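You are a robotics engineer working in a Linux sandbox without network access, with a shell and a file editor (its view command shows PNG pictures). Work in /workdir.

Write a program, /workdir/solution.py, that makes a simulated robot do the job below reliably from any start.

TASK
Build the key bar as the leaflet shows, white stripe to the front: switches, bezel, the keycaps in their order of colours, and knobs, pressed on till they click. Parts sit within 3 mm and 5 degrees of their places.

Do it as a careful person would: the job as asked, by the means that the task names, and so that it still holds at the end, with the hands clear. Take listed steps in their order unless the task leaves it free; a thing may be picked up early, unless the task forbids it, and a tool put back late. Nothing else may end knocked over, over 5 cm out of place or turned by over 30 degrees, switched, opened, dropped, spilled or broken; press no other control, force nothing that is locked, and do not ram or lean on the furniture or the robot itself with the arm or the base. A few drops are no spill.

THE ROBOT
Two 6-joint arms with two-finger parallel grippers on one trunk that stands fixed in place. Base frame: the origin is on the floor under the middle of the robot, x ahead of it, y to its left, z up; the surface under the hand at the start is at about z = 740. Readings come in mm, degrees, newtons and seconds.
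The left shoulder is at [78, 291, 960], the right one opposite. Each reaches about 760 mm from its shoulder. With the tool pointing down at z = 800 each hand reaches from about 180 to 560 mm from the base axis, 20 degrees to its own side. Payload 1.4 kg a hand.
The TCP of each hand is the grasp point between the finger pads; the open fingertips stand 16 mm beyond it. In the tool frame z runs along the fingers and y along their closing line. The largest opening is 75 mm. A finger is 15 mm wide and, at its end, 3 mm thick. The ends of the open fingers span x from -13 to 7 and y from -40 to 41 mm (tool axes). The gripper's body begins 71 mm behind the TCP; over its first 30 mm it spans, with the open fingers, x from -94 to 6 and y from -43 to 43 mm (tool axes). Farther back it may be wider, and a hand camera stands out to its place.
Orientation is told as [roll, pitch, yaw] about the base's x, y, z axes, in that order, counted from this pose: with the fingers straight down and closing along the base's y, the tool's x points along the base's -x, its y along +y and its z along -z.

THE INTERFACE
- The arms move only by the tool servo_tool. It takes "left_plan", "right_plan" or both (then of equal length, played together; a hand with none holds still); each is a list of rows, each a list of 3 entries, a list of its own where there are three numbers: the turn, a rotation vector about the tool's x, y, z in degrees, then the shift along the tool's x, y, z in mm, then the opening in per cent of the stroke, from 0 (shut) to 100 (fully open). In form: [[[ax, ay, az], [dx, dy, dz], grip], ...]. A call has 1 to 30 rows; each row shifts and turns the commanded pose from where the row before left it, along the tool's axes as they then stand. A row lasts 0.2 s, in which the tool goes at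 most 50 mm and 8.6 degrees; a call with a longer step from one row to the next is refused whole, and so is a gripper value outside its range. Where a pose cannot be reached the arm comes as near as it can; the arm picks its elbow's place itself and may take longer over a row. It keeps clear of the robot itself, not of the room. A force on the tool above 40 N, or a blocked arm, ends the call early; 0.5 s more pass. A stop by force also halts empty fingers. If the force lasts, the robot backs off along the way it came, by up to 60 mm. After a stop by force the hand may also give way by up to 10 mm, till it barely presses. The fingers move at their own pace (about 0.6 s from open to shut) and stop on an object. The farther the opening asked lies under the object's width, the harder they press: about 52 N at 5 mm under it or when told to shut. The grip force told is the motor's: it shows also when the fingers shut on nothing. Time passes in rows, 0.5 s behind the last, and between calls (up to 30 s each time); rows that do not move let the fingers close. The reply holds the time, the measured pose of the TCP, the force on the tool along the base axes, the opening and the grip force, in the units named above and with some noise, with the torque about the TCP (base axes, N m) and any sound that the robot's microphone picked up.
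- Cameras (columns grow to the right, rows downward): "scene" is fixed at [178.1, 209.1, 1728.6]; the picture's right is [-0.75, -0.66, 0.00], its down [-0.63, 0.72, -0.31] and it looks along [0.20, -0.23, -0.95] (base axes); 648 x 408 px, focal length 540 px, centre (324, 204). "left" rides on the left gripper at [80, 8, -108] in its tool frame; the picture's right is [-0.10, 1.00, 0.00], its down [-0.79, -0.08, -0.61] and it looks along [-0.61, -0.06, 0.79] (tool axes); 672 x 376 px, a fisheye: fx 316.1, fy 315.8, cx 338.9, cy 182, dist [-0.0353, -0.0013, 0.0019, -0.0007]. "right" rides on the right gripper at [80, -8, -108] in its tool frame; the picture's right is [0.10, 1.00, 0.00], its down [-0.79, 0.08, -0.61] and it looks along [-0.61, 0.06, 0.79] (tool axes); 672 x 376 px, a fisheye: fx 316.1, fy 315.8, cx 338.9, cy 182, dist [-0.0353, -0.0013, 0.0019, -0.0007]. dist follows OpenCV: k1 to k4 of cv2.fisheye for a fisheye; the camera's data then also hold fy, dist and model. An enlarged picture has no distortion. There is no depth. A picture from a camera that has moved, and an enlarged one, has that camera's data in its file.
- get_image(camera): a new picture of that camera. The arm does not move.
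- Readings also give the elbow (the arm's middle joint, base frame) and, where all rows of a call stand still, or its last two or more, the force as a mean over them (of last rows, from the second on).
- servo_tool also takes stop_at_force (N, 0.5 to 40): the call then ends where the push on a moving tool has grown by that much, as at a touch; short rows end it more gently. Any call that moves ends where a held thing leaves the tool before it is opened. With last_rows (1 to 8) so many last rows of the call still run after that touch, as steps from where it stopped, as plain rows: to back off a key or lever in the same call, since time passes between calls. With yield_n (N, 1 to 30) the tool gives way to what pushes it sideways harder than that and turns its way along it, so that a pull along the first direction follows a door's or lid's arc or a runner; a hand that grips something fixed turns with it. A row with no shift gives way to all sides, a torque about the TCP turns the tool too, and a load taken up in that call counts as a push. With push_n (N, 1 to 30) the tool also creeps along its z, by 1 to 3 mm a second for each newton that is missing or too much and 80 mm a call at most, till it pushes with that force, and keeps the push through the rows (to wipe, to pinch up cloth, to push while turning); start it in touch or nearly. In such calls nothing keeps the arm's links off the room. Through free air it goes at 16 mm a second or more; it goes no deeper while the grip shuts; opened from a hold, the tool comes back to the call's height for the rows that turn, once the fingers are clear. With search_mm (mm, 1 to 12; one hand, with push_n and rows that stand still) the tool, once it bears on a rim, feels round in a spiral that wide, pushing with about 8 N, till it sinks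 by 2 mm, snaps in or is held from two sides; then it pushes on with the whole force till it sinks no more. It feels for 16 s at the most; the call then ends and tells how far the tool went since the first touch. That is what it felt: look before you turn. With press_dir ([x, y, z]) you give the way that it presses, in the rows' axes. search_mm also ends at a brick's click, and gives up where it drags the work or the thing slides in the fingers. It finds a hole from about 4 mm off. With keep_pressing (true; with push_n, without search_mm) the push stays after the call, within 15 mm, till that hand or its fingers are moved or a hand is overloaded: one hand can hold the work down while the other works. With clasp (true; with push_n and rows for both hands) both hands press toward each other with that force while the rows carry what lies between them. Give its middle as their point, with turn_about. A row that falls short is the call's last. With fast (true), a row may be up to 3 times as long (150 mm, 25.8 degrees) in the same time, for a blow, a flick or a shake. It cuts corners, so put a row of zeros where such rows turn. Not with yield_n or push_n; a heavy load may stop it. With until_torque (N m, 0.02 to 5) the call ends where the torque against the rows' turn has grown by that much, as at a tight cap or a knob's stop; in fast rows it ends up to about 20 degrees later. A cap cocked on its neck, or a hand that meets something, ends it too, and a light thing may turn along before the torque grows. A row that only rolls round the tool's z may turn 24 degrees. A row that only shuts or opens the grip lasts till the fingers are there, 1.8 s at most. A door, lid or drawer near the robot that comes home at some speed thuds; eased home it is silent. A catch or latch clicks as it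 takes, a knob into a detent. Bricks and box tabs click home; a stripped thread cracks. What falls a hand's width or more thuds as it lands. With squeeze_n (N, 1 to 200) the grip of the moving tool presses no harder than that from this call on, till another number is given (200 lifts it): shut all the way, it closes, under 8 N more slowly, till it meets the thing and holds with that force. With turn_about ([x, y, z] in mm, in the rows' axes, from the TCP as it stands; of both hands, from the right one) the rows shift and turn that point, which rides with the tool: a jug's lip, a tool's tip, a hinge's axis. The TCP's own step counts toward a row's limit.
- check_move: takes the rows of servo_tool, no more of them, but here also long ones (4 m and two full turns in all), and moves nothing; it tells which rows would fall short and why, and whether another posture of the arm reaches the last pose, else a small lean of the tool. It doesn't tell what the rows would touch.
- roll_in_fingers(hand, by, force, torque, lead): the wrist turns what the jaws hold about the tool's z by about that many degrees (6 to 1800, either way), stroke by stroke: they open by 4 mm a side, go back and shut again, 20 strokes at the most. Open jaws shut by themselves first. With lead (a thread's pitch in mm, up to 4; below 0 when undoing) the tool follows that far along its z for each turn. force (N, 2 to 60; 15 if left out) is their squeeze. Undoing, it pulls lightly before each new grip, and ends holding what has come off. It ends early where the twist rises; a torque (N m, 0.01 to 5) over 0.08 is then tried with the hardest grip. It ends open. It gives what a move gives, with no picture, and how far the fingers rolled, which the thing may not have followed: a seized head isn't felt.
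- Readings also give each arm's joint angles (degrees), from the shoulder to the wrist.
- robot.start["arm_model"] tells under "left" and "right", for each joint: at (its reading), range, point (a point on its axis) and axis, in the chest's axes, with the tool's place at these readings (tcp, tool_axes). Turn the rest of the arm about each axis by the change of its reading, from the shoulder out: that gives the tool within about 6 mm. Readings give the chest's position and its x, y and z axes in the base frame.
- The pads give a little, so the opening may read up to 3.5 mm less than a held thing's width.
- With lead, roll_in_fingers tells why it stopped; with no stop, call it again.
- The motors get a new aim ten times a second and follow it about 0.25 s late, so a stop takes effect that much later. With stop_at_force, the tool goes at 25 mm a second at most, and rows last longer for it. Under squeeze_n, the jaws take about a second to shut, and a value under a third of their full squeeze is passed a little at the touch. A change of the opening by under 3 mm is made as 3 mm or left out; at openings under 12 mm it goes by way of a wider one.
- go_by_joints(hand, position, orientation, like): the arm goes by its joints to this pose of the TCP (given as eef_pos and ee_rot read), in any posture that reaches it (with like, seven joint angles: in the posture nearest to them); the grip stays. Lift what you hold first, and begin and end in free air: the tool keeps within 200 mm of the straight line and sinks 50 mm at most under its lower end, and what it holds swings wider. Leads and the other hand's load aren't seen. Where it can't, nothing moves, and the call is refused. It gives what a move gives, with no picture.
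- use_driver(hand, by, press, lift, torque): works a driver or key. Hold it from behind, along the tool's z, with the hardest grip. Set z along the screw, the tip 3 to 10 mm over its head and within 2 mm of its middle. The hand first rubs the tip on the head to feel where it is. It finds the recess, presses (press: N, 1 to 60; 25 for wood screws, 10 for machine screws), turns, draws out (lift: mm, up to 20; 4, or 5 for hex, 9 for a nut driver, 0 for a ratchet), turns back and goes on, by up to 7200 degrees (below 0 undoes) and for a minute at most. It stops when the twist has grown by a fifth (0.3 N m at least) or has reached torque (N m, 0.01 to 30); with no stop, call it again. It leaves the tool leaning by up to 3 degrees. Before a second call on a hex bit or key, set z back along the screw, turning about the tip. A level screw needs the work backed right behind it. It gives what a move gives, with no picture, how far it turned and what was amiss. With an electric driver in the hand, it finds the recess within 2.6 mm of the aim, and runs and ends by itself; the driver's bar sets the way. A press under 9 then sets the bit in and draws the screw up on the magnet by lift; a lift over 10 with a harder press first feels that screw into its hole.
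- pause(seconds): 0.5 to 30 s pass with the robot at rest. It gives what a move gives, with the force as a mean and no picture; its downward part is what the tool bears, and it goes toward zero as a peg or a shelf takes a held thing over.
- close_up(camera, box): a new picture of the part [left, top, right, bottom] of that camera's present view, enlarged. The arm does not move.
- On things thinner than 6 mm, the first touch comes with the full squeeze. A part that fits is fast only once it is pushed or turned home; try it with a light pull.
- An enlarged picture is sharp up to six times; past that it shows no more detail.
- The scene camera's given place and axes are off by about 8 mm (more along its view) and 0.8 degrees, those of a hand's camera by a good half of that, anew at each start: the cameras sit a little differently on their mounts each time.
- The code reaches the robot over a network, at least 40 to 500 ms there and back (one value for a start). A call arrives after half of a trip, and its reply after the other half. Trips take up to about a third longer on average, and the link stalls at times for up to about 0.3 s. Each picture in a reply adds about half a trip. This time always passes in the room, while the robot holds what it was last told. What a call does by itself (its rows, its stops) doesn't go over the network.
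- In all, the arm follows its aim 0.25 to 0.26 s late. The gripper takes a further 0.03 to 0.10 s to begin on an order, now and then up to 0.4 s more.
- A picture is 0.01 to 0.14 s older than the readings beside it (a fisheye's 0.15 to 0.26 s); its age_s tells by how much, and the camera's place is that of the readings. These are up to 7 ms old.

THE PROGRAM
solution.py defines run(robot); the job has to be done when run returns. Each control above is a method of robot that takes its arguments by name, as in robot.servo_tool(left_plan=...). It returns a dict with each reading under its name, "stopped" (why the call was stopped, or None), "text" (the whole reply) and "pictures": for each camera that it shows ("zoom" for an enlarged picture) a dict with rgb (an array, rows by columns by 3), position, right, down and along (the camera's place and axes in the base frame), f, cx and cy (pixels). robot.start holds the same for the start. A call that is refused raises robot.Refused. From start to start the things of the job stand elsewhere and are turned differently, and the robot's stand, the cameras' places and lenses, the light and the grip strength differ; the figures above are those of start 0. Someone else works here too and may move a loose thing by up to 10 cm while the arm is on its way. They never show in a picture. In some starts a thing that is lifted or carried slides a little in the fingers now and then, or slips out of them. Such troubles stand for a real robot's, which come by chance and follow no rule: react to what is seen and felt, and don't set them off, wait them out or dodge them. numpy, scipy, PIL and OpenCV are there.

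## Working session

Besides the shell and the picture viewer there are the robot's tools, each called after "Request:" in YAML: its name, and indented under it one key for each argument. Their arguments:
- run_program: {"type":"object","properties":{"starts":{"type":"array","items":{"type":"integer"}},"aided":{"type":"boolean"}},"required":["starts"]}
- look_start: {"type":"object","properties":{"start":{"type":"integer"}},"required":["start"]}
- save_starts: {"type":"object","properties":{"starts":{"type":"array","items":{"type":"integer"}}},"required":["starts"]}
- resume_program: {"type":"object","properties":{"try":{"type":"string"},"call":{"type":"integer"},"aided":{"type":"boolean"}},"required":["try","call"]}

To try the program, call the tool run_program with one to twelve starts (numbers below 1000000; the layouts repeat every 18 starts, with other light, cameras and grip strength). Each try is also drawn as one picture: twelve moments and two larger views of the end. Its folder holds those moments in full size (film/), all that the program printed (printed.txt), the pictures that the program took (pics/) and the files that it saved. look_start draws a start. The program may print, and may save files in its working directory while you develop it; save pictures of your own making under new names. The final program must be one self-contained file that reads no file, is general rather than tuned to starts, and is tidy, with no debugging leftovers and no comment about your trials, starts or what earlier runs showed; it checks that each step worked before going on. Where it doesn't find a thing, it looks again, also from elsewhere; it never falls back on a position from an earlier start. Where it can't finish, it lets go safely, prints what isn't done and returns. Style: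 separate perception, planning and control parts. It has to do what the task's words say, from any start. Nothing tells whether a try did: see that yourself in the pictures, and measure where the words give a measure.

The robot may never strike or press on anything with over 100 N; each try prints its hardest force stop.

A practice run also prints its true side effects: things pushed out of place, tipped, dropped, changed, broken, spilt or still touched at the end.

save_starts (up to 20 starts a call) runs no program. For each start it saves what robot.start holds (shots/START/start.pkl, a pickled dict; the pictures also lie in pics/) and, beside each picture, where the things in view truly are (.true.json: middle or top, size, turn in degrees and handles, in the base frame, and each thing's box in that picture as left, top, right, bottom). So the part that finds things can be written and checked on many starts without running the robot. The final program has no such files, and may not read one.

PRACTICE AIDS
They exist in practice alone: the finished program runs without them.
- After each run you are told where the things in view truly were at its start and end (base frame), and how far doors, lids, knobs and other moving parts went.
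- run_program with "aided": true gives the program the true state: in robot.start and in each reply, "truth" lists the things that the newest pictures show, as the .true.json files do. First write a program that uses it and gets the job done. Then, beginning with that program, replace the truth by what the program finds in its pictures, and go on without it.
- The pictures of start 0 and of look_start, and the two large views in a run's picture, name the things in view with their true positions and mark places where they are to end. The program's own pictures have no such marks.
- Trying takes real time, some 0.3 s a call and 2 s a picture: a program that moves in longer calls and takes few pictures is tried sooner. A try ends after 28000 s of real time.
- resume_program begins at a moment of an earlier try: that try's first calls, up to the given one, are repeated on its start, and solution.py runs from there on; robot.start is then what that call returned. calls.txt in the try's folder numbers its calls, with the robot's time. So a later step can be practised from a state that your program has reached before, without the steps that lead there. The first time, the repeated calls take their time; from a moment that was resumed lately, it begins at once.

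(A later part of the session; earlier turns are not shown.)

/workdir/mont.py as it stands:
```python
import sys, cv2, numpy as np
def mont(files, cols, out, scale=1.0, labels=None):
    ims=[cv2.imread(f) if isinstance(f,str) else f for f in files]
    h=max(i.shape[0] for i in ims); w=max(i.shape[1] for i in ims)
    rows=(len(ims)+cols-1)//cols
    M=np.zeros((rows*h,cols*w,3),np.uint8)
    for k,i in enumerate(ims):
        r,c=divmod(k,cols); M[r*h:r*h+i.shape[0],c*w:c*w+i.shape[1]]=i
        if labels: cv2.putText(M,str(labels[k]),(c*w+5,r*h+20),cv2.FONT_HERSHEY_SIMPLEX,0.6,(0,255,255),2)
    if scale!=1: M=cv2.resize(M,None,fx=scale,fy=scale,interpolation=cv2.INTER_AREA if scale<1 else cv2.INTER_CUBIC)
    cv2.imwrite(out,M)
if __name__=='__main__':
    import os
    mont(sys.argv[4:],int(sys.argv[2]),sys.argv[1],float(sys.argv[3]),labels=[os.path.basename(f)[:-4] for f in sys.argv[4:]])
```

Request:
run_program:
  starts: [139,149,151,153,157,167,169,171,126,127,128,129]

```text
start 139: the program ran to its end; ended at 763 s after 565 calls; force stops 0; side effects: none; picture: runs/057_start139/film.png
truly, at the start (base frame, mm): key bar case middle [451.0, 96.0, 758.0], turned -96.0 degrees; wooden bezel middle [610.0, 143.0, 756.0], turned -68.0 degrees; key switch middle [393.0, 313.0, 755.0], turned -81.0 degrees; key switch middle [398.0, 278.0, 755.0], turned -81.0 degrees; key switch middle [414.0, 211.0, 748.0], turned -92.0 degrees; key switch middle [430.0, 319.0, 755.0], turned -81.0 degrees; key switch middle [436.0, 284.0, 755.0], turned -81.0 degrees; key switch middle [442.0, 248.0, 755.0], turned -81.0 degrees; red keycap middle [523.0, -81.0, 746.0], turned -116.0 degrees; orange keycap middle [562.0, -158.0, 746.0], turned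 120.0 degrees; yellow keycap middle [459.0, -60.0, 746.0], turned -80.0 degrees; green keycap middle [464.0, -132.0, 746.0], turned -87.0 degrees; blue keycap middle [349.0, -4.0, 746.0], turned -84.0 degrees; white keycap middle [518.0, -183.0, 746.0], turned -88.0 degrees; black volume knob middle [569.0, -66.0, 748.0], turned -118.0 degrees; black volume knob middle [656.0, -74.0, 748.0], turned -82.0 degrees
truly, at the end (base frame, mm): key bar case middle [396.0, 11.0, 758.0], turned -90.0 degrees; wooden bezel middle [397.0, 11.0, 763.0], turned -90.0 degrees; key switch middle [396.0, 2.0, 763.0], turned -90.0 degrees; key switch middle [396.0, 59.0, 763.0], turned -90.0 degrees; key switch middle [397.0, -36.0, 763.0], turned 90.0 degrees; key switch middle [397.0, -17.0, 763.0], turned -90.0 degrees; key switch middle [396.0, 21.0, 763.0], turned -90.0 degrees; key switch middle [396.0, 40.0, 763.0], turned -90.0 degrees; red keycap middle [396.0, 59.0, 773.0], turned 0.0 degrees; orange keycap middle [396.0, 40.0, 773.0], turned 91.0 degrees; yellow keycap middle [396.0, 21.0, 773.0], turned -89.0 degrees; green keycap middle [396.0, 2.0, 773.0], turned 0.0 degrees; blue keycap middle [397.0, -17.0, 773.0], turned 90.0 degrees; white keycap middle [397.0, -36.0, 773.0], turned -90.0 degrees; black volume knob middle [396.0, 91.0, 775.0], turned 119.0 degrees; black volume knob middle [397.0, -69.0, 775.0], turned -24.0 degrees
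Setback: the switch cannot be set down as planned.
The key bar is built.

start 149: the program ran to its end; ended at 772 s after 553 calls; force stops 0; side effects: none; picture: runs/057_start149/film.png
truly, at the start (base frame, mm): key bar case middle [525.0, 18.0, 758.0], turned -107.0 degrees; wooden bezel middle [660.0, 197.0, 756.0], turned -97.0 degrees; key switch middle [479.0, 253.0, 755.0], turned -91.0 degrees; key switch middle [478.0, 217.0, 755.0], turned -91.0 degrees; key switch middle [477.0, 181.0, 755.0], turned -91.0 degrees; key switch middle [517.0, 253.0, 755.0], turned -91.0 degrees; key switch middle [516.0, 217.0, 755.0], turned -91.0 degrees; key switch middle [512.0, 150.0, 748.0], turned 67.0 degrees; red keycap middle [374.0, -76.0, 746.0], turned -100.0 degrees; orange keycap middle [588.0, -198.0, 746.0], turned -96.0 degrees; yellow keycap middle [389.0, -27.0, 746.0], turned -65.0 degrees; green keycap middle [396.0, -136.0, 746.0], turned -65.0 degrees; blue keycap middle [494.0, -128.0, 746.0], turned -116.0 degrees; white keycap middle [530.0, -223.0, 746.0], turned -134.0 degrees; black volume knob middle [637.0, -67.0, 748.0], turned -94.0 degrees; black volume knob middle [576.0, -246.0, 748.0], turned -66.0 degrees
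truly, at the end (base frame, mm): key bar case middle [407.0, 62.0, 758.0], turned -89.0 degrees; wooden bezel middle [407.0, 62.0, 763.0], turned -89.0 degrees; key switch middle [407.0, 91.0, 763.0], turned -179.0 degrees; key switch middle [407.0, 53.0, 763.0], turned -90.0 degrees; key switch middle [407.0, 110.0, 763.0], turned -179.0 degrees; key switch middle [407.0, 72.0, 763.0], turned -89.0 degrees; key switch middle [407.0, 34.0, 763.0], turned -90.0 degrees; key switch middle [408.0, 15.0, 763.0], turned -90.0 degrees; red keycap middle [407.0, 110.0, 773.0], turned 180.0 degrees; orange keycap middle [407.0, 91.0, 773.0], turned 2.0 degrees; yellow keycap middle [407.0, 72.0, 773.0], turned -179.0 degrees; green keycap middle [407.0, 53.0, 773.0], turned 92.0 degrees; blue keycap middle [407.0, 34.0, 773.0], turned 1.0 degrees; white keycap middle [408.0, 15.0, 773.0], turned 1.0 degrees; black volume knob middle [408.0, -18.0, 775.0], turned -45.0 degrees; black volume knob middle [406.0, 142.0, 775.0], turned 28.0 degrees
The key bar is built.

start 151: the program ran to its end; ended at 1100 s after 648 calls; force stops 0; side effects: none; picture: runs/057_start151/film.png
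truly, at the start (base frame, mm): key bar case middle [324.0, 235.0, 758.0], turned -91.0 degrees; wooden bezel middle [555.0, 299.0, 756.0], turned -96.0 degrees; key switch middle [423.0, 344.0, 755.0], turned -100.0 degrees; key switch middle [417.0, 308.0, 755.0], turned -100.0 degrees; key switch middle [396.0, 242.0, 748.0], turned -3.0 degrees; key switch middle [460.0, 337.0, 755.0], turned -100.0 degrees; key switch middle [454.0, 302.0, 755.0], turned -100.0 degrees; key switch middle [448.0, 266.0, 755.0], turned -100.0 degrees; red keycap middle [481.0, 34.0, 746.0], turned -82.0 degrees; orange keycap middle [561.0, -37.0, 746.0], turned -82.0 degrees; yellow keycap middle [512.0, -46.0, 746.0], turned -65.0 degrees; green keycap middle [529.0, 20.0, 746.0], turned -125.0 degrees; blue keycap middle [314.0, 38.0, 746.0], turned 27.0 degrees; white keycap middle [442.0, -157.0, 746.0], turned -108.0 degrees; black volume knob middle [418.0, 37.0, 748.0], turned -75.0 degrees; black volume knob middle [640.0, -91.0, 748.0], turned -103.0 degrees
truly, at the end (base frame, mm): key bar case middle [324.0, 234.0, 758.0], turned -91.0 degrees; wooden bezel middle [324.0, 234.0, 763.0], turned -91.0 degrees; key switch middle [325.0, 263.0, 763.0], turned 0.0 degrees; key switch middle [323.0, 187.0, 763.0], turned 88.0 degrees; key switch middle [324.0, 225.0, 763.0], turned 180.0 degrees; key switch middle [324.0, 244.0, 763.0], turned -90.0 degrees; key switch middle [324.0, 206.0, 763.0], turned 179.0 degrees; red keycap middle [325.0, 282.0, 773.0], turned -91.0 degrees; orange keycap middle [325.0, 263.0, 773.0], turned 178.0 degrees; yellow keycap middle [324.0, 244.0, 773.0], turned 178.0 degrees; green keycap middle [324.0, 225.0, 773.0], turned 179.0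 degrees; blue keycap middle [324.0, 206.0, 773.0], turned -91.0 degrees; white keycap middle [323.0, 187.0, 773.0], turned 179.0 degrees; black volume knob middle [325.0, 314.0, 775.0], turned -73.0 degrees; black volume knob middle [323.0, 154.0, 775.0], turned 151.0 degrees; black knurled nut middle [426.0, -552.0, 876.0], turned -90.0 degrees
Setback: the switch does not sit in the fingers as it should.
Setback: the orange keycap is not where it was.
The key bar is built.

start 153: the program ran to its end; ended at 1521 s after 820 calls; force stops 0; side effects: none; picture: runs/057_start153/film.png
truly, at the start (base frame, mm): key bar case middle [688.0, -256.0, 758.0], turned 92.0 degrees; wooden bezel middle [737.0, 25.0, 756.0], turned -96.0 degrees; key switch middle [496.0, 60.0, 755.0], turned -82.0 degrees; key switch middle [501.0, 24.0, 755.0], turned -82.0 degrees; key switch middle [473.0, -6.0, 748.0], turned 79.0 degrees; key switch middle [533.0, 65.0, 755.0], turned -82.0 degrees; key switch middle [538.0, 30.0, 755.0], turned -82.0 degrees; key switch middle [543.0, -6.0, 755.0], turned -82.0 degrees; red keycap middle [379.0, -248.0, 746.0], turned -87.0 degrees; orange keycap middle [445.0, -280.0, 746.0], turned -118.0 degrees; yellow keycap middle [482.0, -112.0, 746.0], turned -80.0 degrees; green keycap middle [519.0, -204.0, 746.0], turned 99.0 degrees; blue keycap middle [415.0, -88.0, 746.0], turned -75.0 degrees; white keycap middle [453.0, -217.0, 746.0], turned -67.0 degrees; black volume knob middle [582.0, -230.0, 748.0], turned -125.0 degrees; black volume knob middle [582.0, -294.0, 748.0], turned -63.0 degrees
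truly, at the end (base frame, mm): key bar case middle [403.0, -83.0, 758.0], turned -89.0 degrees; wooden bezel middle [403.0, -82.0, 763.0], turned -89.0 degrees; key switch middle [403.0, -35.0, 763.0], turned -90.0 degrees; key switch middle [403.0, -54.0, 763.0], turned -89.0 degrees; key switch middle [404.0, -130.0, 763.0], turned 1.0 degrees; key switch middle [403.0, -73.0, 763.0], turned 91.0 degrees; key switch middle [403.0, -92.0, 763.0], turned 90.0 degrees; key switch middle [404.0, -111.0, 763.0], turned 91.0 degrees; red keycap middle [403.0, -35.0, 773.0], turned 1.0 degrees; orange keycap middle [403.0, -54.0, 773.0], turned 1.0 degrees; yellow keycap middle [403.0, -73.0, 773.0], turned -89.0 degrees; green keycap middle [403.0, -92.0, 773.0], turned 91.0 degrees; blue keycap middle [404.0, -111.0, 773.0], turned 91.0 degrees; white keycap middle [404.0, -130.0, 773.0], turned 91.0 degrees; black volume knob middle [404.0, -163.0, 775.0], turned 67.0 degrees; black volume knob middle [402.0, -3.0, 775.0], turned 127.0 degrees
Setback: the blue keycap is not where it was.
Setback: the case does not sit in the fingers as it should.
Setback: the switch did not go on.
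The key bar is built.

start 157: the program ran to its end; ended at 770 s after 524 calls; force stops 0; side effects: none; picture: runs/057_start157/film.png
truly, at the start (base frame, mm): key bar case middle [451.0, 96.0, 758.0], turned -96.0 degrees; wooden bezel middle [610.0, 143.0, 756.0], turned -68.0 degrees; key switch middle [393.0, 313.0, 755.0], turned -81.0 degrees; key switch middle [398.0, 278.0, 755.0], turned -81.0 degrees; key switch middle [414.0, 211.0, 748.0], turned -92.0 degrees; key switch middle [430.0, 319.0, 755.0], turned -81.0 degrees; key switch middle [436.0, 284.0, 755.0], turned -81.0 degrees; key switch middle [442.0, 248.0, 755.0], turned -81.0 degrees; red keycap middle [523.0, -81.0, 746.0], turned -116.0 degrees; orange keycap middle [562.0, -158.0, 746.0], turned 120.0 degrees; yellow keycap middle [459.0, -60.0, 746.0], turned -80.0 degrees; green keycap middle [464.0, -132.0, 746.0], turned -87.0 degrees; blue keycap middle [349.0, -4.0, 746.0], turned -84.0 degrees; white keycap middle [518.0, -183.0, 746.0], turned -88.0 degrees; black volume knob middle [569.0, -66.0, 748.0], turned -118.0 degrees; black volume knob middle [656.0, -74.0, 748.0], turned -82.0 degrees
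truly, at the end (base frame, mm): key bar case middle [398.0, 10.0, 758.0], turned -90.0 degrees; wooden bezel middle [397.0, 11.0, 763.0], turned -90.0 degrees; key switch middle [398.0, 1.0, 763.0], turned -180.0 degrees; key switch middle [398.0, 39.0, 763.0], turned -90.0 degrees; key switch middle [397.0, -37.0, 763.0], turned 90.0 degrees; key switch middle [397.0, -18.0, 763.0], turned -90.0 degrees; key switch middle [398.0, 58.0, 763.0], turned -90.0 degrees; key switch middle [398.0, 20.0, 763.0], turned -90.0 degrees; red keycap middle [398.0, 58.0, 773.0], turned 0.0 degrees; orange keycap middle [398.0, 39.0, 773.0], turned 91.0 degrees; yellow keycap middle [398.0, 20.0, 773.0], turned -90.0 degrees; green keycap middle [398.0, 1.0, 773.0], turned 0.0 degrees; blue keycap middle [397.0, -18.0, 773.0], turned 0.0 degrees; white keycap middle [397.0, -37.0, 773.0], turned -90.0 degrees; black volume knob middle [398.0, 90.0, 775.0], turned -67.0 degrees; black volume knob middle [397.0, -70.0, 775.0], turned 72.0 degrees
The key bar is built.

start 167: the program ran to its end; ended at 974 s after 684 calls; force stops 0; side effects: none; picture: runs/057_start167/film.png
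truly, at the start (base frame, mm): key bar case middle [525.0, 18.0, 758.0], turned -107.0 degrees; wooden bezel middle [660.0, 197.0, 756.0], turned -97.0 degrees; key switch middle [479.0, 253.0, 755.0], turned -91.0 degrees; key switch middle [478.0, 217.0, 755.0], turned -91.0 degrees; key switch middle [477.0, 181.0, 755.0], turned -91.0 degrees; key switch middle [517.0, 253.0, 755.0], turned -91.0 degrees; key switch middle [516.0, 217.0, 755.0], turned -91.0 degrees; key switch middle [512.0, 150.0, 748.0], turned 67.0 degrees; red keycap middle [374.0, -76.0, 746.0], turned -100.0 degrees; orange keycap middle [588.0, -198.0, 746.0], turned -96.0 degrees; yellow keycap middle [389.0, -27.0, 746.0], turned -65.0 degrees; green keycap middle [396.0, -136.0, 746.0], turned -65.0 degrees; blue keycap middle [494.0, -128.0, 746.0], turned -116.0 degrees; white keycap middle [530.0, -223.0, 746.0], turned -134.0 degrees; black volume knob middle [637.0, -67.0, 748.0], turned -94.0 degrees; black volume knob middle [576.0, -246.0, 748.0], turned -66.0 degrees
truly, at the end (base frame, mm): key bar case middle [405.0, 32.0, 758.0], turned -89.0 degrees; wooden bezel middle [405.0, 32.0, 763.0], turned -90.0 degrees; key switch middle [404.0, 61.0, 763.0], turned -90.0 degrees; key switch middle [405.0, 22.0, 763.0], turned -90.0 degrees; key switch middle [404.0, 80.0, 763.0], turned -90.0 degrees; key switch middle [404.0, 41.0, 763.0], turned -90.0 degrees; key switch middle [405.0, 3.0, 763.0], turned -89.0 degrees; key switch middle [405.0, -16.0, 763.0], turned 90.0 degrees; red keycap middle [404.0, 80.0, 773.0], turned -180.0 degrees; orange keycap middle [404.0, 61.0, 773.0], turned 1.0 degrees; yellow keycap middle [404.0, 41.0, 773.0], turned 180.0 degrees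; green keycap middle [405.0, 22.0, 773.0], turned 90.0 degrees; blue keycap middle [405.0, 3.0, 773.0], turned 1.0 degrees; white keycap middle [405.0, -16.0, 773.0], turned 1.0 degrees; black volume knob middle [405.0, -48.0, 775.0], turned -30.0 degrees; black volume knob middle [404.0, 112.0, 775.0], turned 130.0 degrees
Setback: the left arm stopped in row 12 (left hand): the held thing left the tool; the commanded pose is now the measured one.
Setback: the right arm stopped in row 5 (right hand): the held thing left the tool; the commanded pose is now the measured one.
The key bar is built.

start 169: the program ran to its end; ended at 765 s after 526 calls; force stops 0; side effects: none; picture: runs/057_start169/film.png
truly, at the start (base frame, mm): key bar case middle [324.0, 235.0, 758.0], turned -91.0 degrees; wooden bezel middle [555.0, 299.0, 756.0], turned -96.0 degrees; key switch middle [423.0, 344.0, 755.0], turned -100.0 degrees; key switch middle [417.0, 308.0, 755.0], turned -100.0 degrees; key switch middle [396.0, 242.0, 748.0], turned -3.0 degrees; key switch middle [460.0, 337.0, 755.0], turned -100.0 degrees; key switch middle [454.0, 302.0, 755.0], turned -100.0 degrees; key switch middle [448.0, 266.0, 755.0], turned -100.0 degrees; red keycap middle [481.0, 34.0, 746.0], turned -82.0 degrees; orange keycap middle [561.0, -37.0, 746.0], turned -82.0 degrees; yellow keycap middle [512.0, -46.0, 746.0], turned -65.0 degrees; green keycap middle [529.0, 20.0, 746.0], turned -125.0 degrees; blue keycap middle [314.0, 38.0, 746.0], turned 27.0 degrees; white keycap middle [442.0, -157.0, 746.0], turned -108.0 degrees; black volume knob middle [418.0, 37.0, 748.0], turned -75.0 degrees; black volume knob middle [640.0, -91.0, 748.0],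 turned -103.0 degrees
truly, at the end (base frame, mm): key bar case middle [323.0, 235.0, 758.0], turned -91.0 degrees; wooden bezel middle [323.0, 235.0, 763.0], turned -91.0 degrees; key switch middle [324.0, 244.0, 763.0], turned 179.0 degrees; key switch middle [324.0, 263.0, 763.0], turned 0.0 degrees; key switch middle [322.0, 187.0, 763.0], turned -1.0 degrees; key switch middle [323.0, 225.0, 763.0], turned 179.0 degrees; key switch middle [324.0, 282.0, 763.0], turned -90.0 degrees; key switch middle [323.0, 206.0, 763.0], turned -91.0 degrees; red keycap middle [324.0, 282.0, 773.0], turned 178.0 degrees; orange keycap middle [324.0, 263.0, 773.0], turned 88.0 degrees; yellow keycap middle [324.0, 244.0, 773.0], turned -1.0 degrees; green keycap middle [323.0, 225.0, 773.0], turned 89.0 degrees; blue keycap middle [323.0, 206.0, 773.0], turned -92.0 degrees; white keycap middle [322.0, 187.0, 773.0], turned 178.0 degrees; black volume knob middle [325.0, 315.0, 775.0], turned -45.0 degrees; black volume knob middle [322.0, 155.0, 775.0], turned 150.0 degrees
The key bar is built.

start 171: the program ran to its end; ended at 851 s after 602 calls; force stops 0; side effects: none; picture: runs/057_start171/film.png
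truly, at the start (base frame, mm): key bar case middle [688.0, -256.0, 758.0], turned 92.0 degrees; wooden bezel middle [737.0, 25.0, 756.0], turned -96.0 degrees; key switch middle [496.0, 60.0, 755.0], turned -82.0 degrees; key switch middle [501.0, 24.0, 755.0], turned -82.0 degrees; key switch middle [473.0, -6.0, 748.0], turned 79.0 degrees; key switch middle [533.0, 65.0, 755.0], turned -82.0 degrees; key switch middle [538.0, 30.0, 755.0], turned -82.0 degrees; key switch middle [543.0, -6.0, 755.0], turned -82.0 degrees; red keycap middle [379.0, -248.0, 746.0], turned -87.0 degrees; orange keycap middle [445.0, -280.0, 746.0], turned -118.0 degrees; yellow keycap middle [482.0, -112.0, 746.0], turned -80.0 degrees; green keycap middle [519.0, -204.0, 746.0], turned 99.0 degrees; blue keycap middle [415.0, -88.0, 746.0], turned -75.0 degrees; white keycap middle [453.0, -217.0, 746.0], turned -67.0 degrees; black volume knob middle [582.0, -230.0, 748.0], turned -125.0 degrees; black volume knob middle [582.0, -294.0, 748.0], turned -63.0 degrees
truly, at the end (base frame, mm): key bar case middle [412.0, -86.0, 758.0], turned -90.0 degrees; wooden bezel middle [412.0, -86.0, 763.0], turned -90.0 degrees; key switch middle [412.0, -39.0, 763.0], turned -90.0 degrees; key switch middle [412.0, -58.0, 763.0], turned -90.0 degrees; key switch middle [412.0, -134.0, 763.0], turned -180.0 degrees; key switch middle [412.0, -77.0, 763.0], turned -178.0 degrees; key switch middle [412.0, -96.0, 763.0], turned -90.0 degrees; key switch middle [412.0, -115.0, 763.0], turned -90.0 degrees; red keycap middle [412.0, -39.0, 773.0], turned 91.0 degrees; orange keycap middle [412.0, -58.0, 773.0], turned 1.0 degrees; yellow keycap middle [412.0, -77.0, 773.0], turned -89.0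 degrees; green keycap middle [412.0, -96.0, 773.0], turned -90.0 degrees; blue keycap middle [412.0, -115.0, 773.0], turned 0.0 degrees; white keycap middle [412.0, -134.0, 773.0], turned 90.0 degrees; black volume knob middle [413.0, -166.0, 775.0], turned -153.0 degrees; black volume knob middle [412.0, -6.0, 775.0], turned -74.0 degrees
The key bar is built.

start 126: the program ran to its end; ended at 1011 s after 585 calls; force stops 0; side effects: none; picture: runs/057_start126/film.png
truly, at the start (base frame, mm): key bar case middle [389.0, 25.0, 758.0], turned -47.0 degrees; wooden bezel middle [574.0, 166.0, 756.0], turned -97.0 degrees; key switch middle [377.0, 280.0, 755.0], turned -116.0 degrees; key switch middle [361.0, 248.0, 755.0], turned -116.0 degrees; key switch middle [346.0, 216.0, 755.0], turned -116.0 degrees; key switch middle [411.0, 264.0, 755.0], turned -116.0 degrees; key switch middle [395.0, 232.0, 755.0], turned -116.0 degrees; key switch middle [380.0, 199.0, 755.0], turned -116.0 degrees; red keycap middle [464.0, -169.0, 746.0], turned -122.0 degrees; orange keycap middle [317.0, -228.0, 746.0], turned 87.0 degrees; yellow keycap middle [536.0, -155.0, 746.0], turned -117.0 degrees; green keycap middle [425.0, -92.0, 746.0], turned -96.0 degrees; blue keycap middle [330.0, -147.0, 746.0], turned -76.0 degrees; white keycap middle [381.0, -238.0, 746.0], turned -57.0 degrees; black volume knob middle [597.0, -71.0, 748.0], turned -78.0 degrees; black volume knob middle [581.0, -190.0, 748.0], turned -119.0 degrees
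truly, at the end (base frame, mm): key bar case middle [357.0, -8.0, 758.0], turned -89.0 degrees; wooden bezel middle [356.0, -8.0, 763.0], turned -89.0 degrees; key switch middle [357.0, -18.0, 763.0], turned -179.0 degrees; key switch middle [356.0, 20.0, 763.0], turned -179.0 degrees; key switch middle [357.0, 1.0, 763.0], turned -89.0 degrees; key switch middle [356.0, 40.0, 763.0], turned -179.0 degrees; key switch middle [357.0, -56.0, 763.0], turned 91.0 degrees; key switch middle [357.0, -37.0, 763.0], turned -89.0 degrees; red keycap middle [393.0, -4.0, 749.0], turned 130.0 degrees; orange keycap middle [317.0, -228.0, 746.0], turned 87.0 degrees; yellow keycap middle [536.0, -155.0, 746.0], turned -117.0 degrees; green keycap middle [425.0, -92.0, 746.0], turned -96.0 degrees; blue keycap middle [330.0, -147.0, 746.0], turned -76.0 degrees; white keycap middle [381.0, -238.0, 746.0], turned -57.0 degrees; black volume knob middle [597.0, -71.0, 748.0], turned -78.0 degrees; black volume knob middle [581.0, -190.0, 748.0], turned -119.0 degrees
Setback: the right arm stopped in row 20 (right hand): the held thing left the tool; the commanded pose is now the measured one.
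Setback: the fingers did not come round the case.
Setback: the fingers did not come round the case.
Setback: the fingers did not come round the case.
Setback: the fingers did not come round the case.
Not done: red keycap, orange keycap, yellow keycap, green keycap, blue keycap, white keycap, knob, knob

start 127: the program ran to its end; ended at 748 s after 579 calls; force stops 0; side effects: none; picture: runs/057_start127/film.png
truly, at the start (base frame, mm): key bar case middle [389.0, -55.0, 758.0], turned -101.0 degrees; wooden bezel middle [530.0, -17.0, 756.0], turned -83.0 degrees; key switch middle [397.0, 193.0, 755.0], turned -57.0 degrees; key switch middle [416.0, 163.0, 755.0], turned -57.0 degrees; key switch middle [436.0, 132.0, 755.0], turned -57.0 degrees; key switch middle [428.0, 213.0, 755.0], turned -57.0 degrees; key switch middle [448.0, 183.0, 755.0], turned -57.0 degrees; key switch middle [468.0, 153.0, 755.0], turned -57.0 degrees; red keycap middle [478.0, -342.0, 746.0], turned -171.0 degrees; orange keycap middle [530.0, -306.0, 746.0], turned -92.0 degrees; yellow keycap middle [286.0, -83.0, 746.0], turned -88.0 degrees; green keycap middle [454.0, -206.0, 746.0], turned -112.0 degrees; blue keycap middle [408.0, -221.0, 746.0], turned -119.0 degrees; white keycap middle [322.0, -238.0, 746.0], turned -87.0 degrees; black volume knob middle [476.0, -246.0, 748.0], turned -95.0 degrees; black volume knob middle [538.0, -231.0, 748.0], turned -74.0 degrees
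truly, at the end (base frame, mm): key bar case middle [371.0, -18.0, 758.0], turned -90.0 degrees; wooden bezel middle [371.0, -19.0, 763.0], turned -90.0 degrees; key switch middle [371.0, -28.0, 763.0], turned -90.0 degrees; key switch middle [371.0, -47.0, 763.0], turned -91.0 degrees; key switch middle [371.0, -66.0, 763.0], turned -180.0 degrees; key switch middle [371.0, -9.0, 763.0], turned -91.0 degrees; key switch middle [371.0, 10.0, 763.0], turned -90.0 degrees; key switch middle [371.0, 29.0, 763.0], turned -90.0 degrees; red keycap middle [371.0, 29.0, 773.0], turned 0.0 degrees; orange keycap middle [371.0, 10.0, 773.0], turned 90.0 degrees; yellow keycap middle [371.0, -9.0, 773.0], turned -90.0 degrees; green keycap middle [371.0, -28.0, 773.0], turned -90.0 degrees; blue keycap middle [371.0, -47.0, 773.0], turned 0.0 degrees; white keycap middle [371.0, -66.0, 773.0], turned 91.0 degrees; black volume knob middle [371.0, 62.0, 775.0], turned -34.0 degrees; black volume knob middle [371.0, -98.0, 775.0], turned 102.0 degrees
Setback: the right arm stopped in row 5 (right hand): the held thing left the tool; the commanded pose is now the measured one.
The key bar is built.

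start 128: the program ran to its end; ended at 598 s after 468 calls; force stops 0; side effects: none; picture: runs/057_start128/film.png
truly, at the start (base frame, mm): key bar case middle [431.0, -13.0, 758.0], turned -150.0 degrees; wooden bezel middle [600.0, 173.0, 756.0], turned -98.0 degrees; key switch middle [464.0, 190.0, 755.0], turned -81.0 degrees; key switch middle [469.0, 155.0, 755.0], turned -81.0 degrees; key switch middle [475.0, 119.0, 755.0], turned -81.0 degrees; key switch middle [501.0, 196.0, 755.0], turned -81.0 degrees; key switch middle [507.0, 161.0, 755.0], turned -81.0 degrees; key switch middle [512.0, 125.0, 755.0], turned -81.0 degrees; red keycap middle [394.0, -223.0, 746.0], turned -70.0 degrees; orange keycap middle [548.0, -281.0, 746.0], turned -47.0 degrees; yellow keycap middle [541.0, -196.0, 746.0], turned -94.0 degrees; green keycap middle [374.0, -157.0, 746.0], turned -98.0 degrees; blue keycap middle [335.0, -124.0, 746.0], turned -99.0 degrees; white keycap middle [403.0, -301.0, 746.0], turned -93.0 degrees; black volume knob middle [506.0, -120.0, 748.0], turned -103.0 degrees; black volume knob middle [611.0, -228.0, 748.0], turned 166.0 degrees
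truly, at the end (base frame, mm): key bar case middle [386.0, 6.0, 758.0], turned -90.0 degrees; wooden bezel middle [385.0, 6.0, 763.0], turned 90.0 degrees; key switch middle [386.0, 16.0, 763.0], turned -90.0 degrees; key switch middle [386.0, 54.0, 763.0], turned -90.0 degrees; key switch middle [386.0, -3.0, 763.0], turned -90.0 degrees; key switch middle [386.0, 35.0, 763.0], turned -91.0 degrees; key switch middle [386.0, -23.0, 763.0], turned -90.0 degrees; key switch middle [386.0, -42.0, 763.0], turned -90.0 degrees; red keycap middle [386.0, 54.0, 773.0], turned 90.0 degrees; orange keycap middle [386.0, 35.0, 773.0], turned 90.0 degrees; yellow keycap middle [386.0, 16.0, 773.0], turned -90.0 degrees; green keycap middle [386.0, -3.0, 773.0], turned 0.0 degrees; blue keycap middle [386.0, -23.0, 773.0], turned 0.0 degrees; white keycap middle [386.0, -42.0, 773.0], turned 90.0 degrees; black volume knob middle [386.0, 86.0, 775.0], turned -91.0 degrees; black volume knob middle [386.0, -74.0, 775.0], turned 132.0 degrees
The key bar is built.

start 129: the program ran to its end; ended at 816 s after 526 calls; force stops 0; side effects: none; picture: runs/057_start129/film.png
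truly, at the start (base frame, mm): key bar case middle [579.0, 9.0, 758.0], turned -147.0 degrees; wooden bezel middle [620.0, 215.0, 756.0], turned -88.0 degrees; key switch middle [412.0, 290.0, 755.0], turned -70.0 degrees; key switch middle [425.0, 256.0, 755.0], turned -70.0 degrees; key switch middle [437.0, 222.0, 755.0], turned -70.0 degrees; key switch middle [448.0, 303.0, 755.0], turned -70.0 degrees; key switch middle [461.0, 269.0, 755.0], turned -70.0 degrees; key switch middle [473.0, 235.0, 755.0], turned -70.0 degrees; red keycap middle [453.0, -50.0, 746.0], turned -113.0 degrees; orange keycap middle [360.0, -144.0, 746.0], turned 99.0 degrees; yellow keycap middle [522.0, -123.0, 746.0], turned -103.0 degrees; green keycap middle [467.0, -165.0, 746.0], turned -65.0 degrees; blue keycap middle [531.0, -161.0, 746.0], turned -63.0 degrees; white keycap middle [352.0, -240.0, 746.0], turned -77.0 degrees; black volume knob middle [646.0, -114.0, 748.0], turned -109.0 degrees; black volume knob middle [587.0, -165.0, 748.0], turned 76.0 degrees
truly, at the end (base frame, mm): key bar case middle [389.0, 3.0, 758.0], turned -91.0 degrees; wooden bezel middle [389.0, 3.0, 763.0], turned -91.0 degrees; key switch middle [389.0, -7.0, 763.0], turned -91.0 degrees; key switch middle [388.0, -45.0, 763.0], turned -91.0 degrees; key switch middle [390.0, 50.0, 763.0], turned -91.0 degrees; key switch middle [389.0, -26.0, 763.0], turned -91.0 degrees; key switch middle [389.0, 12.0, 763.0], turned -91.0 degrees; key switch middle [390.0, 31.0, 763.0], turned -91.0 degrees; red keycap middle [390.0, 50.0, 773.0], turned 89.0 degrees; orange keycap middle [390.0, 31.0, 773.0], turned 179.0 degrees; yellow keycap middle [389.0, 12.0, 773.0], turned -91.0 degrees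; green keycap middle [389.0, -7.0, 773.0], turned 89.0 degrees; blue keycap middle [389.0, -26.0, 773.0], turned -91.0 degrees; white keycap middle [388.0, -45.0, 773.0], turned 89.0 degrees; black volume knob middle [388.0, -77.0, 775.0], turned 142.0 degrees; black volume knob middle [390.0, 83.0, 775.0], turned -28.0 degrees
The key bar is built.
```

```bash
cd /workdir; f=runs/057_start126/log.txt; n=$(grep -n SETBACK $f | head -1 | cut -d: -f1); sed -n "$n,\$p" $f | grep -n 'THING \(case\|red\)\|^PLAN\|^TAKE\|SETBACK\|^SEAT\|work spot\|_scene' | sed 's/  */ /g' | cut -c1-150; m=$(grep -n SETBACK $f | sed -n 2p | cut -d: -f1); sed -n "$((m-45)),${m}p" $f | sed 's/  */ /g' | cut -c1-130
```

```text
1:SETBACK the right arm stopped in row 20 (right hand): the held thing left the tool; the commanded pose is now the measured one
138:THING red keycap [398.87 -9.78 749.43] yaw -59.9 tilt 94.5 740.0
145:THING case [358.09 -12.8 760. ] yaw -90.0 tilt 0.0 740.0
151:work spot [358.09 -12.8 760. ] yaw -90.0 tilt 0.0 10.1 stay 10.1
152:SEAT 7 red keycap 520.4
161:TAKE case [358.78 -11.51 761.57] yaw -90.1 tilt 0.2 left x -80.0 tilt 0 joints [33.92 45.63 91.24 44.45 89.47 33.84]
206:SETBACK the fingers did not come round the case
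331:THING red keycap [400.16 -13.22 749.39] yaw -48.9 tilt 95.0 740.0
339:THING case [358.15 -12.93 760. ] yaw -90.0 tilt 0.0 740.0
340:work spot [358.15 -12.93 760. ] yaw -90.0 tilt 0.0 8.8 stay 8.8
341:SEAT 7 red keycap 653.5
351:TAKE case [358.34 -11.81 761.53] yaw -90.1 tilt 0.3 right x 80.0 tilt 0 joints [32.02 41.05 98.49 41.36 89.96 32.1 ]
396:SETBACK the fingers did not come round the case
533:THING red keycap [401.01 -11.6 749.4 ] yaw -57.9 tilt 94.4 740.0
536:THING case [357.02 -11.67 760. ] yaw -89.9 tilt 0.0 740.0
537:work spot [357.02 -11.67 760. ] yaw -89.9 tilt 0.0 9.8 stay 9.8
538:SEAT 7 red keycap 812.1
546:TAKE case [358.42 -11.72 761.52] yaw -90.1 tilt 0.2 left x -80.0 tilt 10 joints [ 36.43 38.53 102.69 32. 95.33 36.04]
591:SETBACK the fingers did not come round the case
710:THING red keycap [401.66 -13.44 749.4 ] yaw -48.2 tilt 95.0 740.0
719:THING case [356.7 -11.73 760. ] yaw -89.9 tilt 0.0 740.0
720:work spot [356.7 -11.73 760. ] yaw -89.9 tilt 0.0 8.6 stay 8.6
721:SEAT 7 red keycap 954.9
730:TAKE case [358.42 -11.37 761.77] yaw -90.0 tilt 0.1 left x -80.0 tilt -10 joints [31.88 53.73 78.6 57.53 84.27 31.37]
775:SETBACK the fingers did not come round the case
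TAKE case [358.78 -11.51 761.57] yaw -90.1 tilt 0.2 left x -80.0 tilt 0 joints [33.92 45.63 91.24 44.45 89.47 33.84]
 538.5 l n17 [353.3 78. 810.7] F [ 0. -2. -1.] w 19.0 
 rivals [0.57 0.75 0.77 0.64]
 located case [ 0.97 0.88 0.82 -0.13 0.24 0.55] 0.91 1282
 > 240_locate
 542.1 l n10 [355.6 78.1 784.3] F [ 1. -0. 1.] w 19.0 
 trim [0.63 1.71 3.19] [-0.32 0.6 -1.03]
 located case [-0.29 -0.18 -0.03 -0.11 -0.02 -0.17] 0.91 1036
 > 241_locate
 pick miss [ 1.54 1.17 3.22 -0.12 -0.19 -0.28]
 545.5 l n10 [356. 77.3 784. ] F [ 0. -1. 2.] w 19.0 
 trim [1.28 1.45 2.86] [-0.96 -0.12 -2.46]
 located case [-0.41 -0.37 -0.4 0.02 0.03 -0.05] 0.9 1023
 > 242_locate
 pick miss [ 2.24 0.73 3.26 -0.01 0.01 -0.33]
 548.9 l n10 [353.4 76.5 784.2] F [0. 0. 2.] w 19.0 
 trim [-0.25 -0.32 3.45] [-0.83 0.04 -4.19]
 located case [-1.25 -1.17 0.25 -0.06 0.04 -0.13] 0.9 1005
 > 243_locate
 pick miss [ 0.69 1.1 3.2 -0.11 0.01 -0.41]
 552.3 l n10 [353.8 75.5 783.9] F [ 1. -1. 3.] w 19.0 
 trim [0.8 0.69 2.89] [-1.24 -0.31 -5.63]
 located case [ 1.29 0.79 -0.31 0.03 -0. 0.11] 0.9 1033
 > 244_locate
 pick miss [-0.07 -0.71 3.21 -0.11 0.01 -0.62]
 555.8 l n10 [354.3 75.4 783.7] F [-0. 0. 5.] w 19.0 
 trim [ 0.9 -0.4 3.04] [-1.68 -0.11 -7.16]
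 located case [-0.01 0.29 -0.21 0.02 0.01 -0.01] 0.9 1022
 > 245_locate
 pick miss [ 0.44 -1.1 3.25 -0.21 -0.09 -0.51]
 559.1 l n10 [352.1 77.4 784.1] F [-0. -0. 5.] w 19.0 
 trim [-1.92 -0.33 3.64] [-0.72 0.05 -8.98]
 located case [ 0.28 0.37 0.42 -0.01 -0.07 0.05] 0.91 1053
 > 246_locate
 pick miss [-1.92 0.58 3.22 -0.11 0.01 -0.47]
 562.5 l n10 [354.1 75.8 783.5] F [-1. 1. 7.] w 19.0 
 trim [ 0.84 -0.84 2.7 ] [-1.14 0.48 -9. ]
 located case [-0.51 -0.34 -0.5 -0.04 0.02 0.04] 0.9 1004
 > 247_locate
 pick miss [ 0.63 -0.72 3.2 -0.42 -0.29 -0.4 ]
 565.9 l n10 [353.8 76.1 783.6] F [-2. 1. 5.] w 19.0 
 trim [ 0.61 -0.16 3.27] [-1.45 0.56 -9. ]
 located case [ 0.28 -0.2 0. 0.03 -0.02 -0.05] 0.9 1014
 > 248_locate
 pick miss [-0.03 -0.21 3.27 -0.32 -0.19 -0.35]
SETBACK the fingers did not come round the case
```

```bash
cd /workdir && R=runs/057_start126; ls $R | sed -n '/^2[23][0-9]_/p' | tr '\n' ' '; python3 mont.py view/m.png 3 0.75 $R/240_locate.jpg $R/241_locate.jpg $(ls $R/2[0-3][0-9]_scene.png | tail -1) $(ls $R/23[0-9]_inspect.jpg $R/23[0-9]_locate.jpg); ls $R/film
```

```text
220_seen.jpg 221_seen.jpg 222_seen.jpg 222_seen.pkl 223_view.jpg 223_view.pkl 224_seen.jpg 225_seen.jpg 225_seen.pkl 226_seen.jpg 226_seen.pkl 227_view.jpg 227_view.pkl 228_seen.jpg 229_seen.jpg 229_seen.pkl 230_view.jpg 230_view.pkl 231_seen.jpg 232_view.jpg 232_view.pkl 233_view.jpg 233_view.pkl 234_seen.jpg 235_scene.png 236_scene.pkl 237_side.jpg 238_locate.jpg 239_inspect.jpg 00_0s.png
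01_36s.png
02_73s.png
03_119s.png
04_170s.png
05_244s.png
06_304s.png
07_422s.png
08_583s.png
09_725s.png
10_868s.png
11_1011s.png
```

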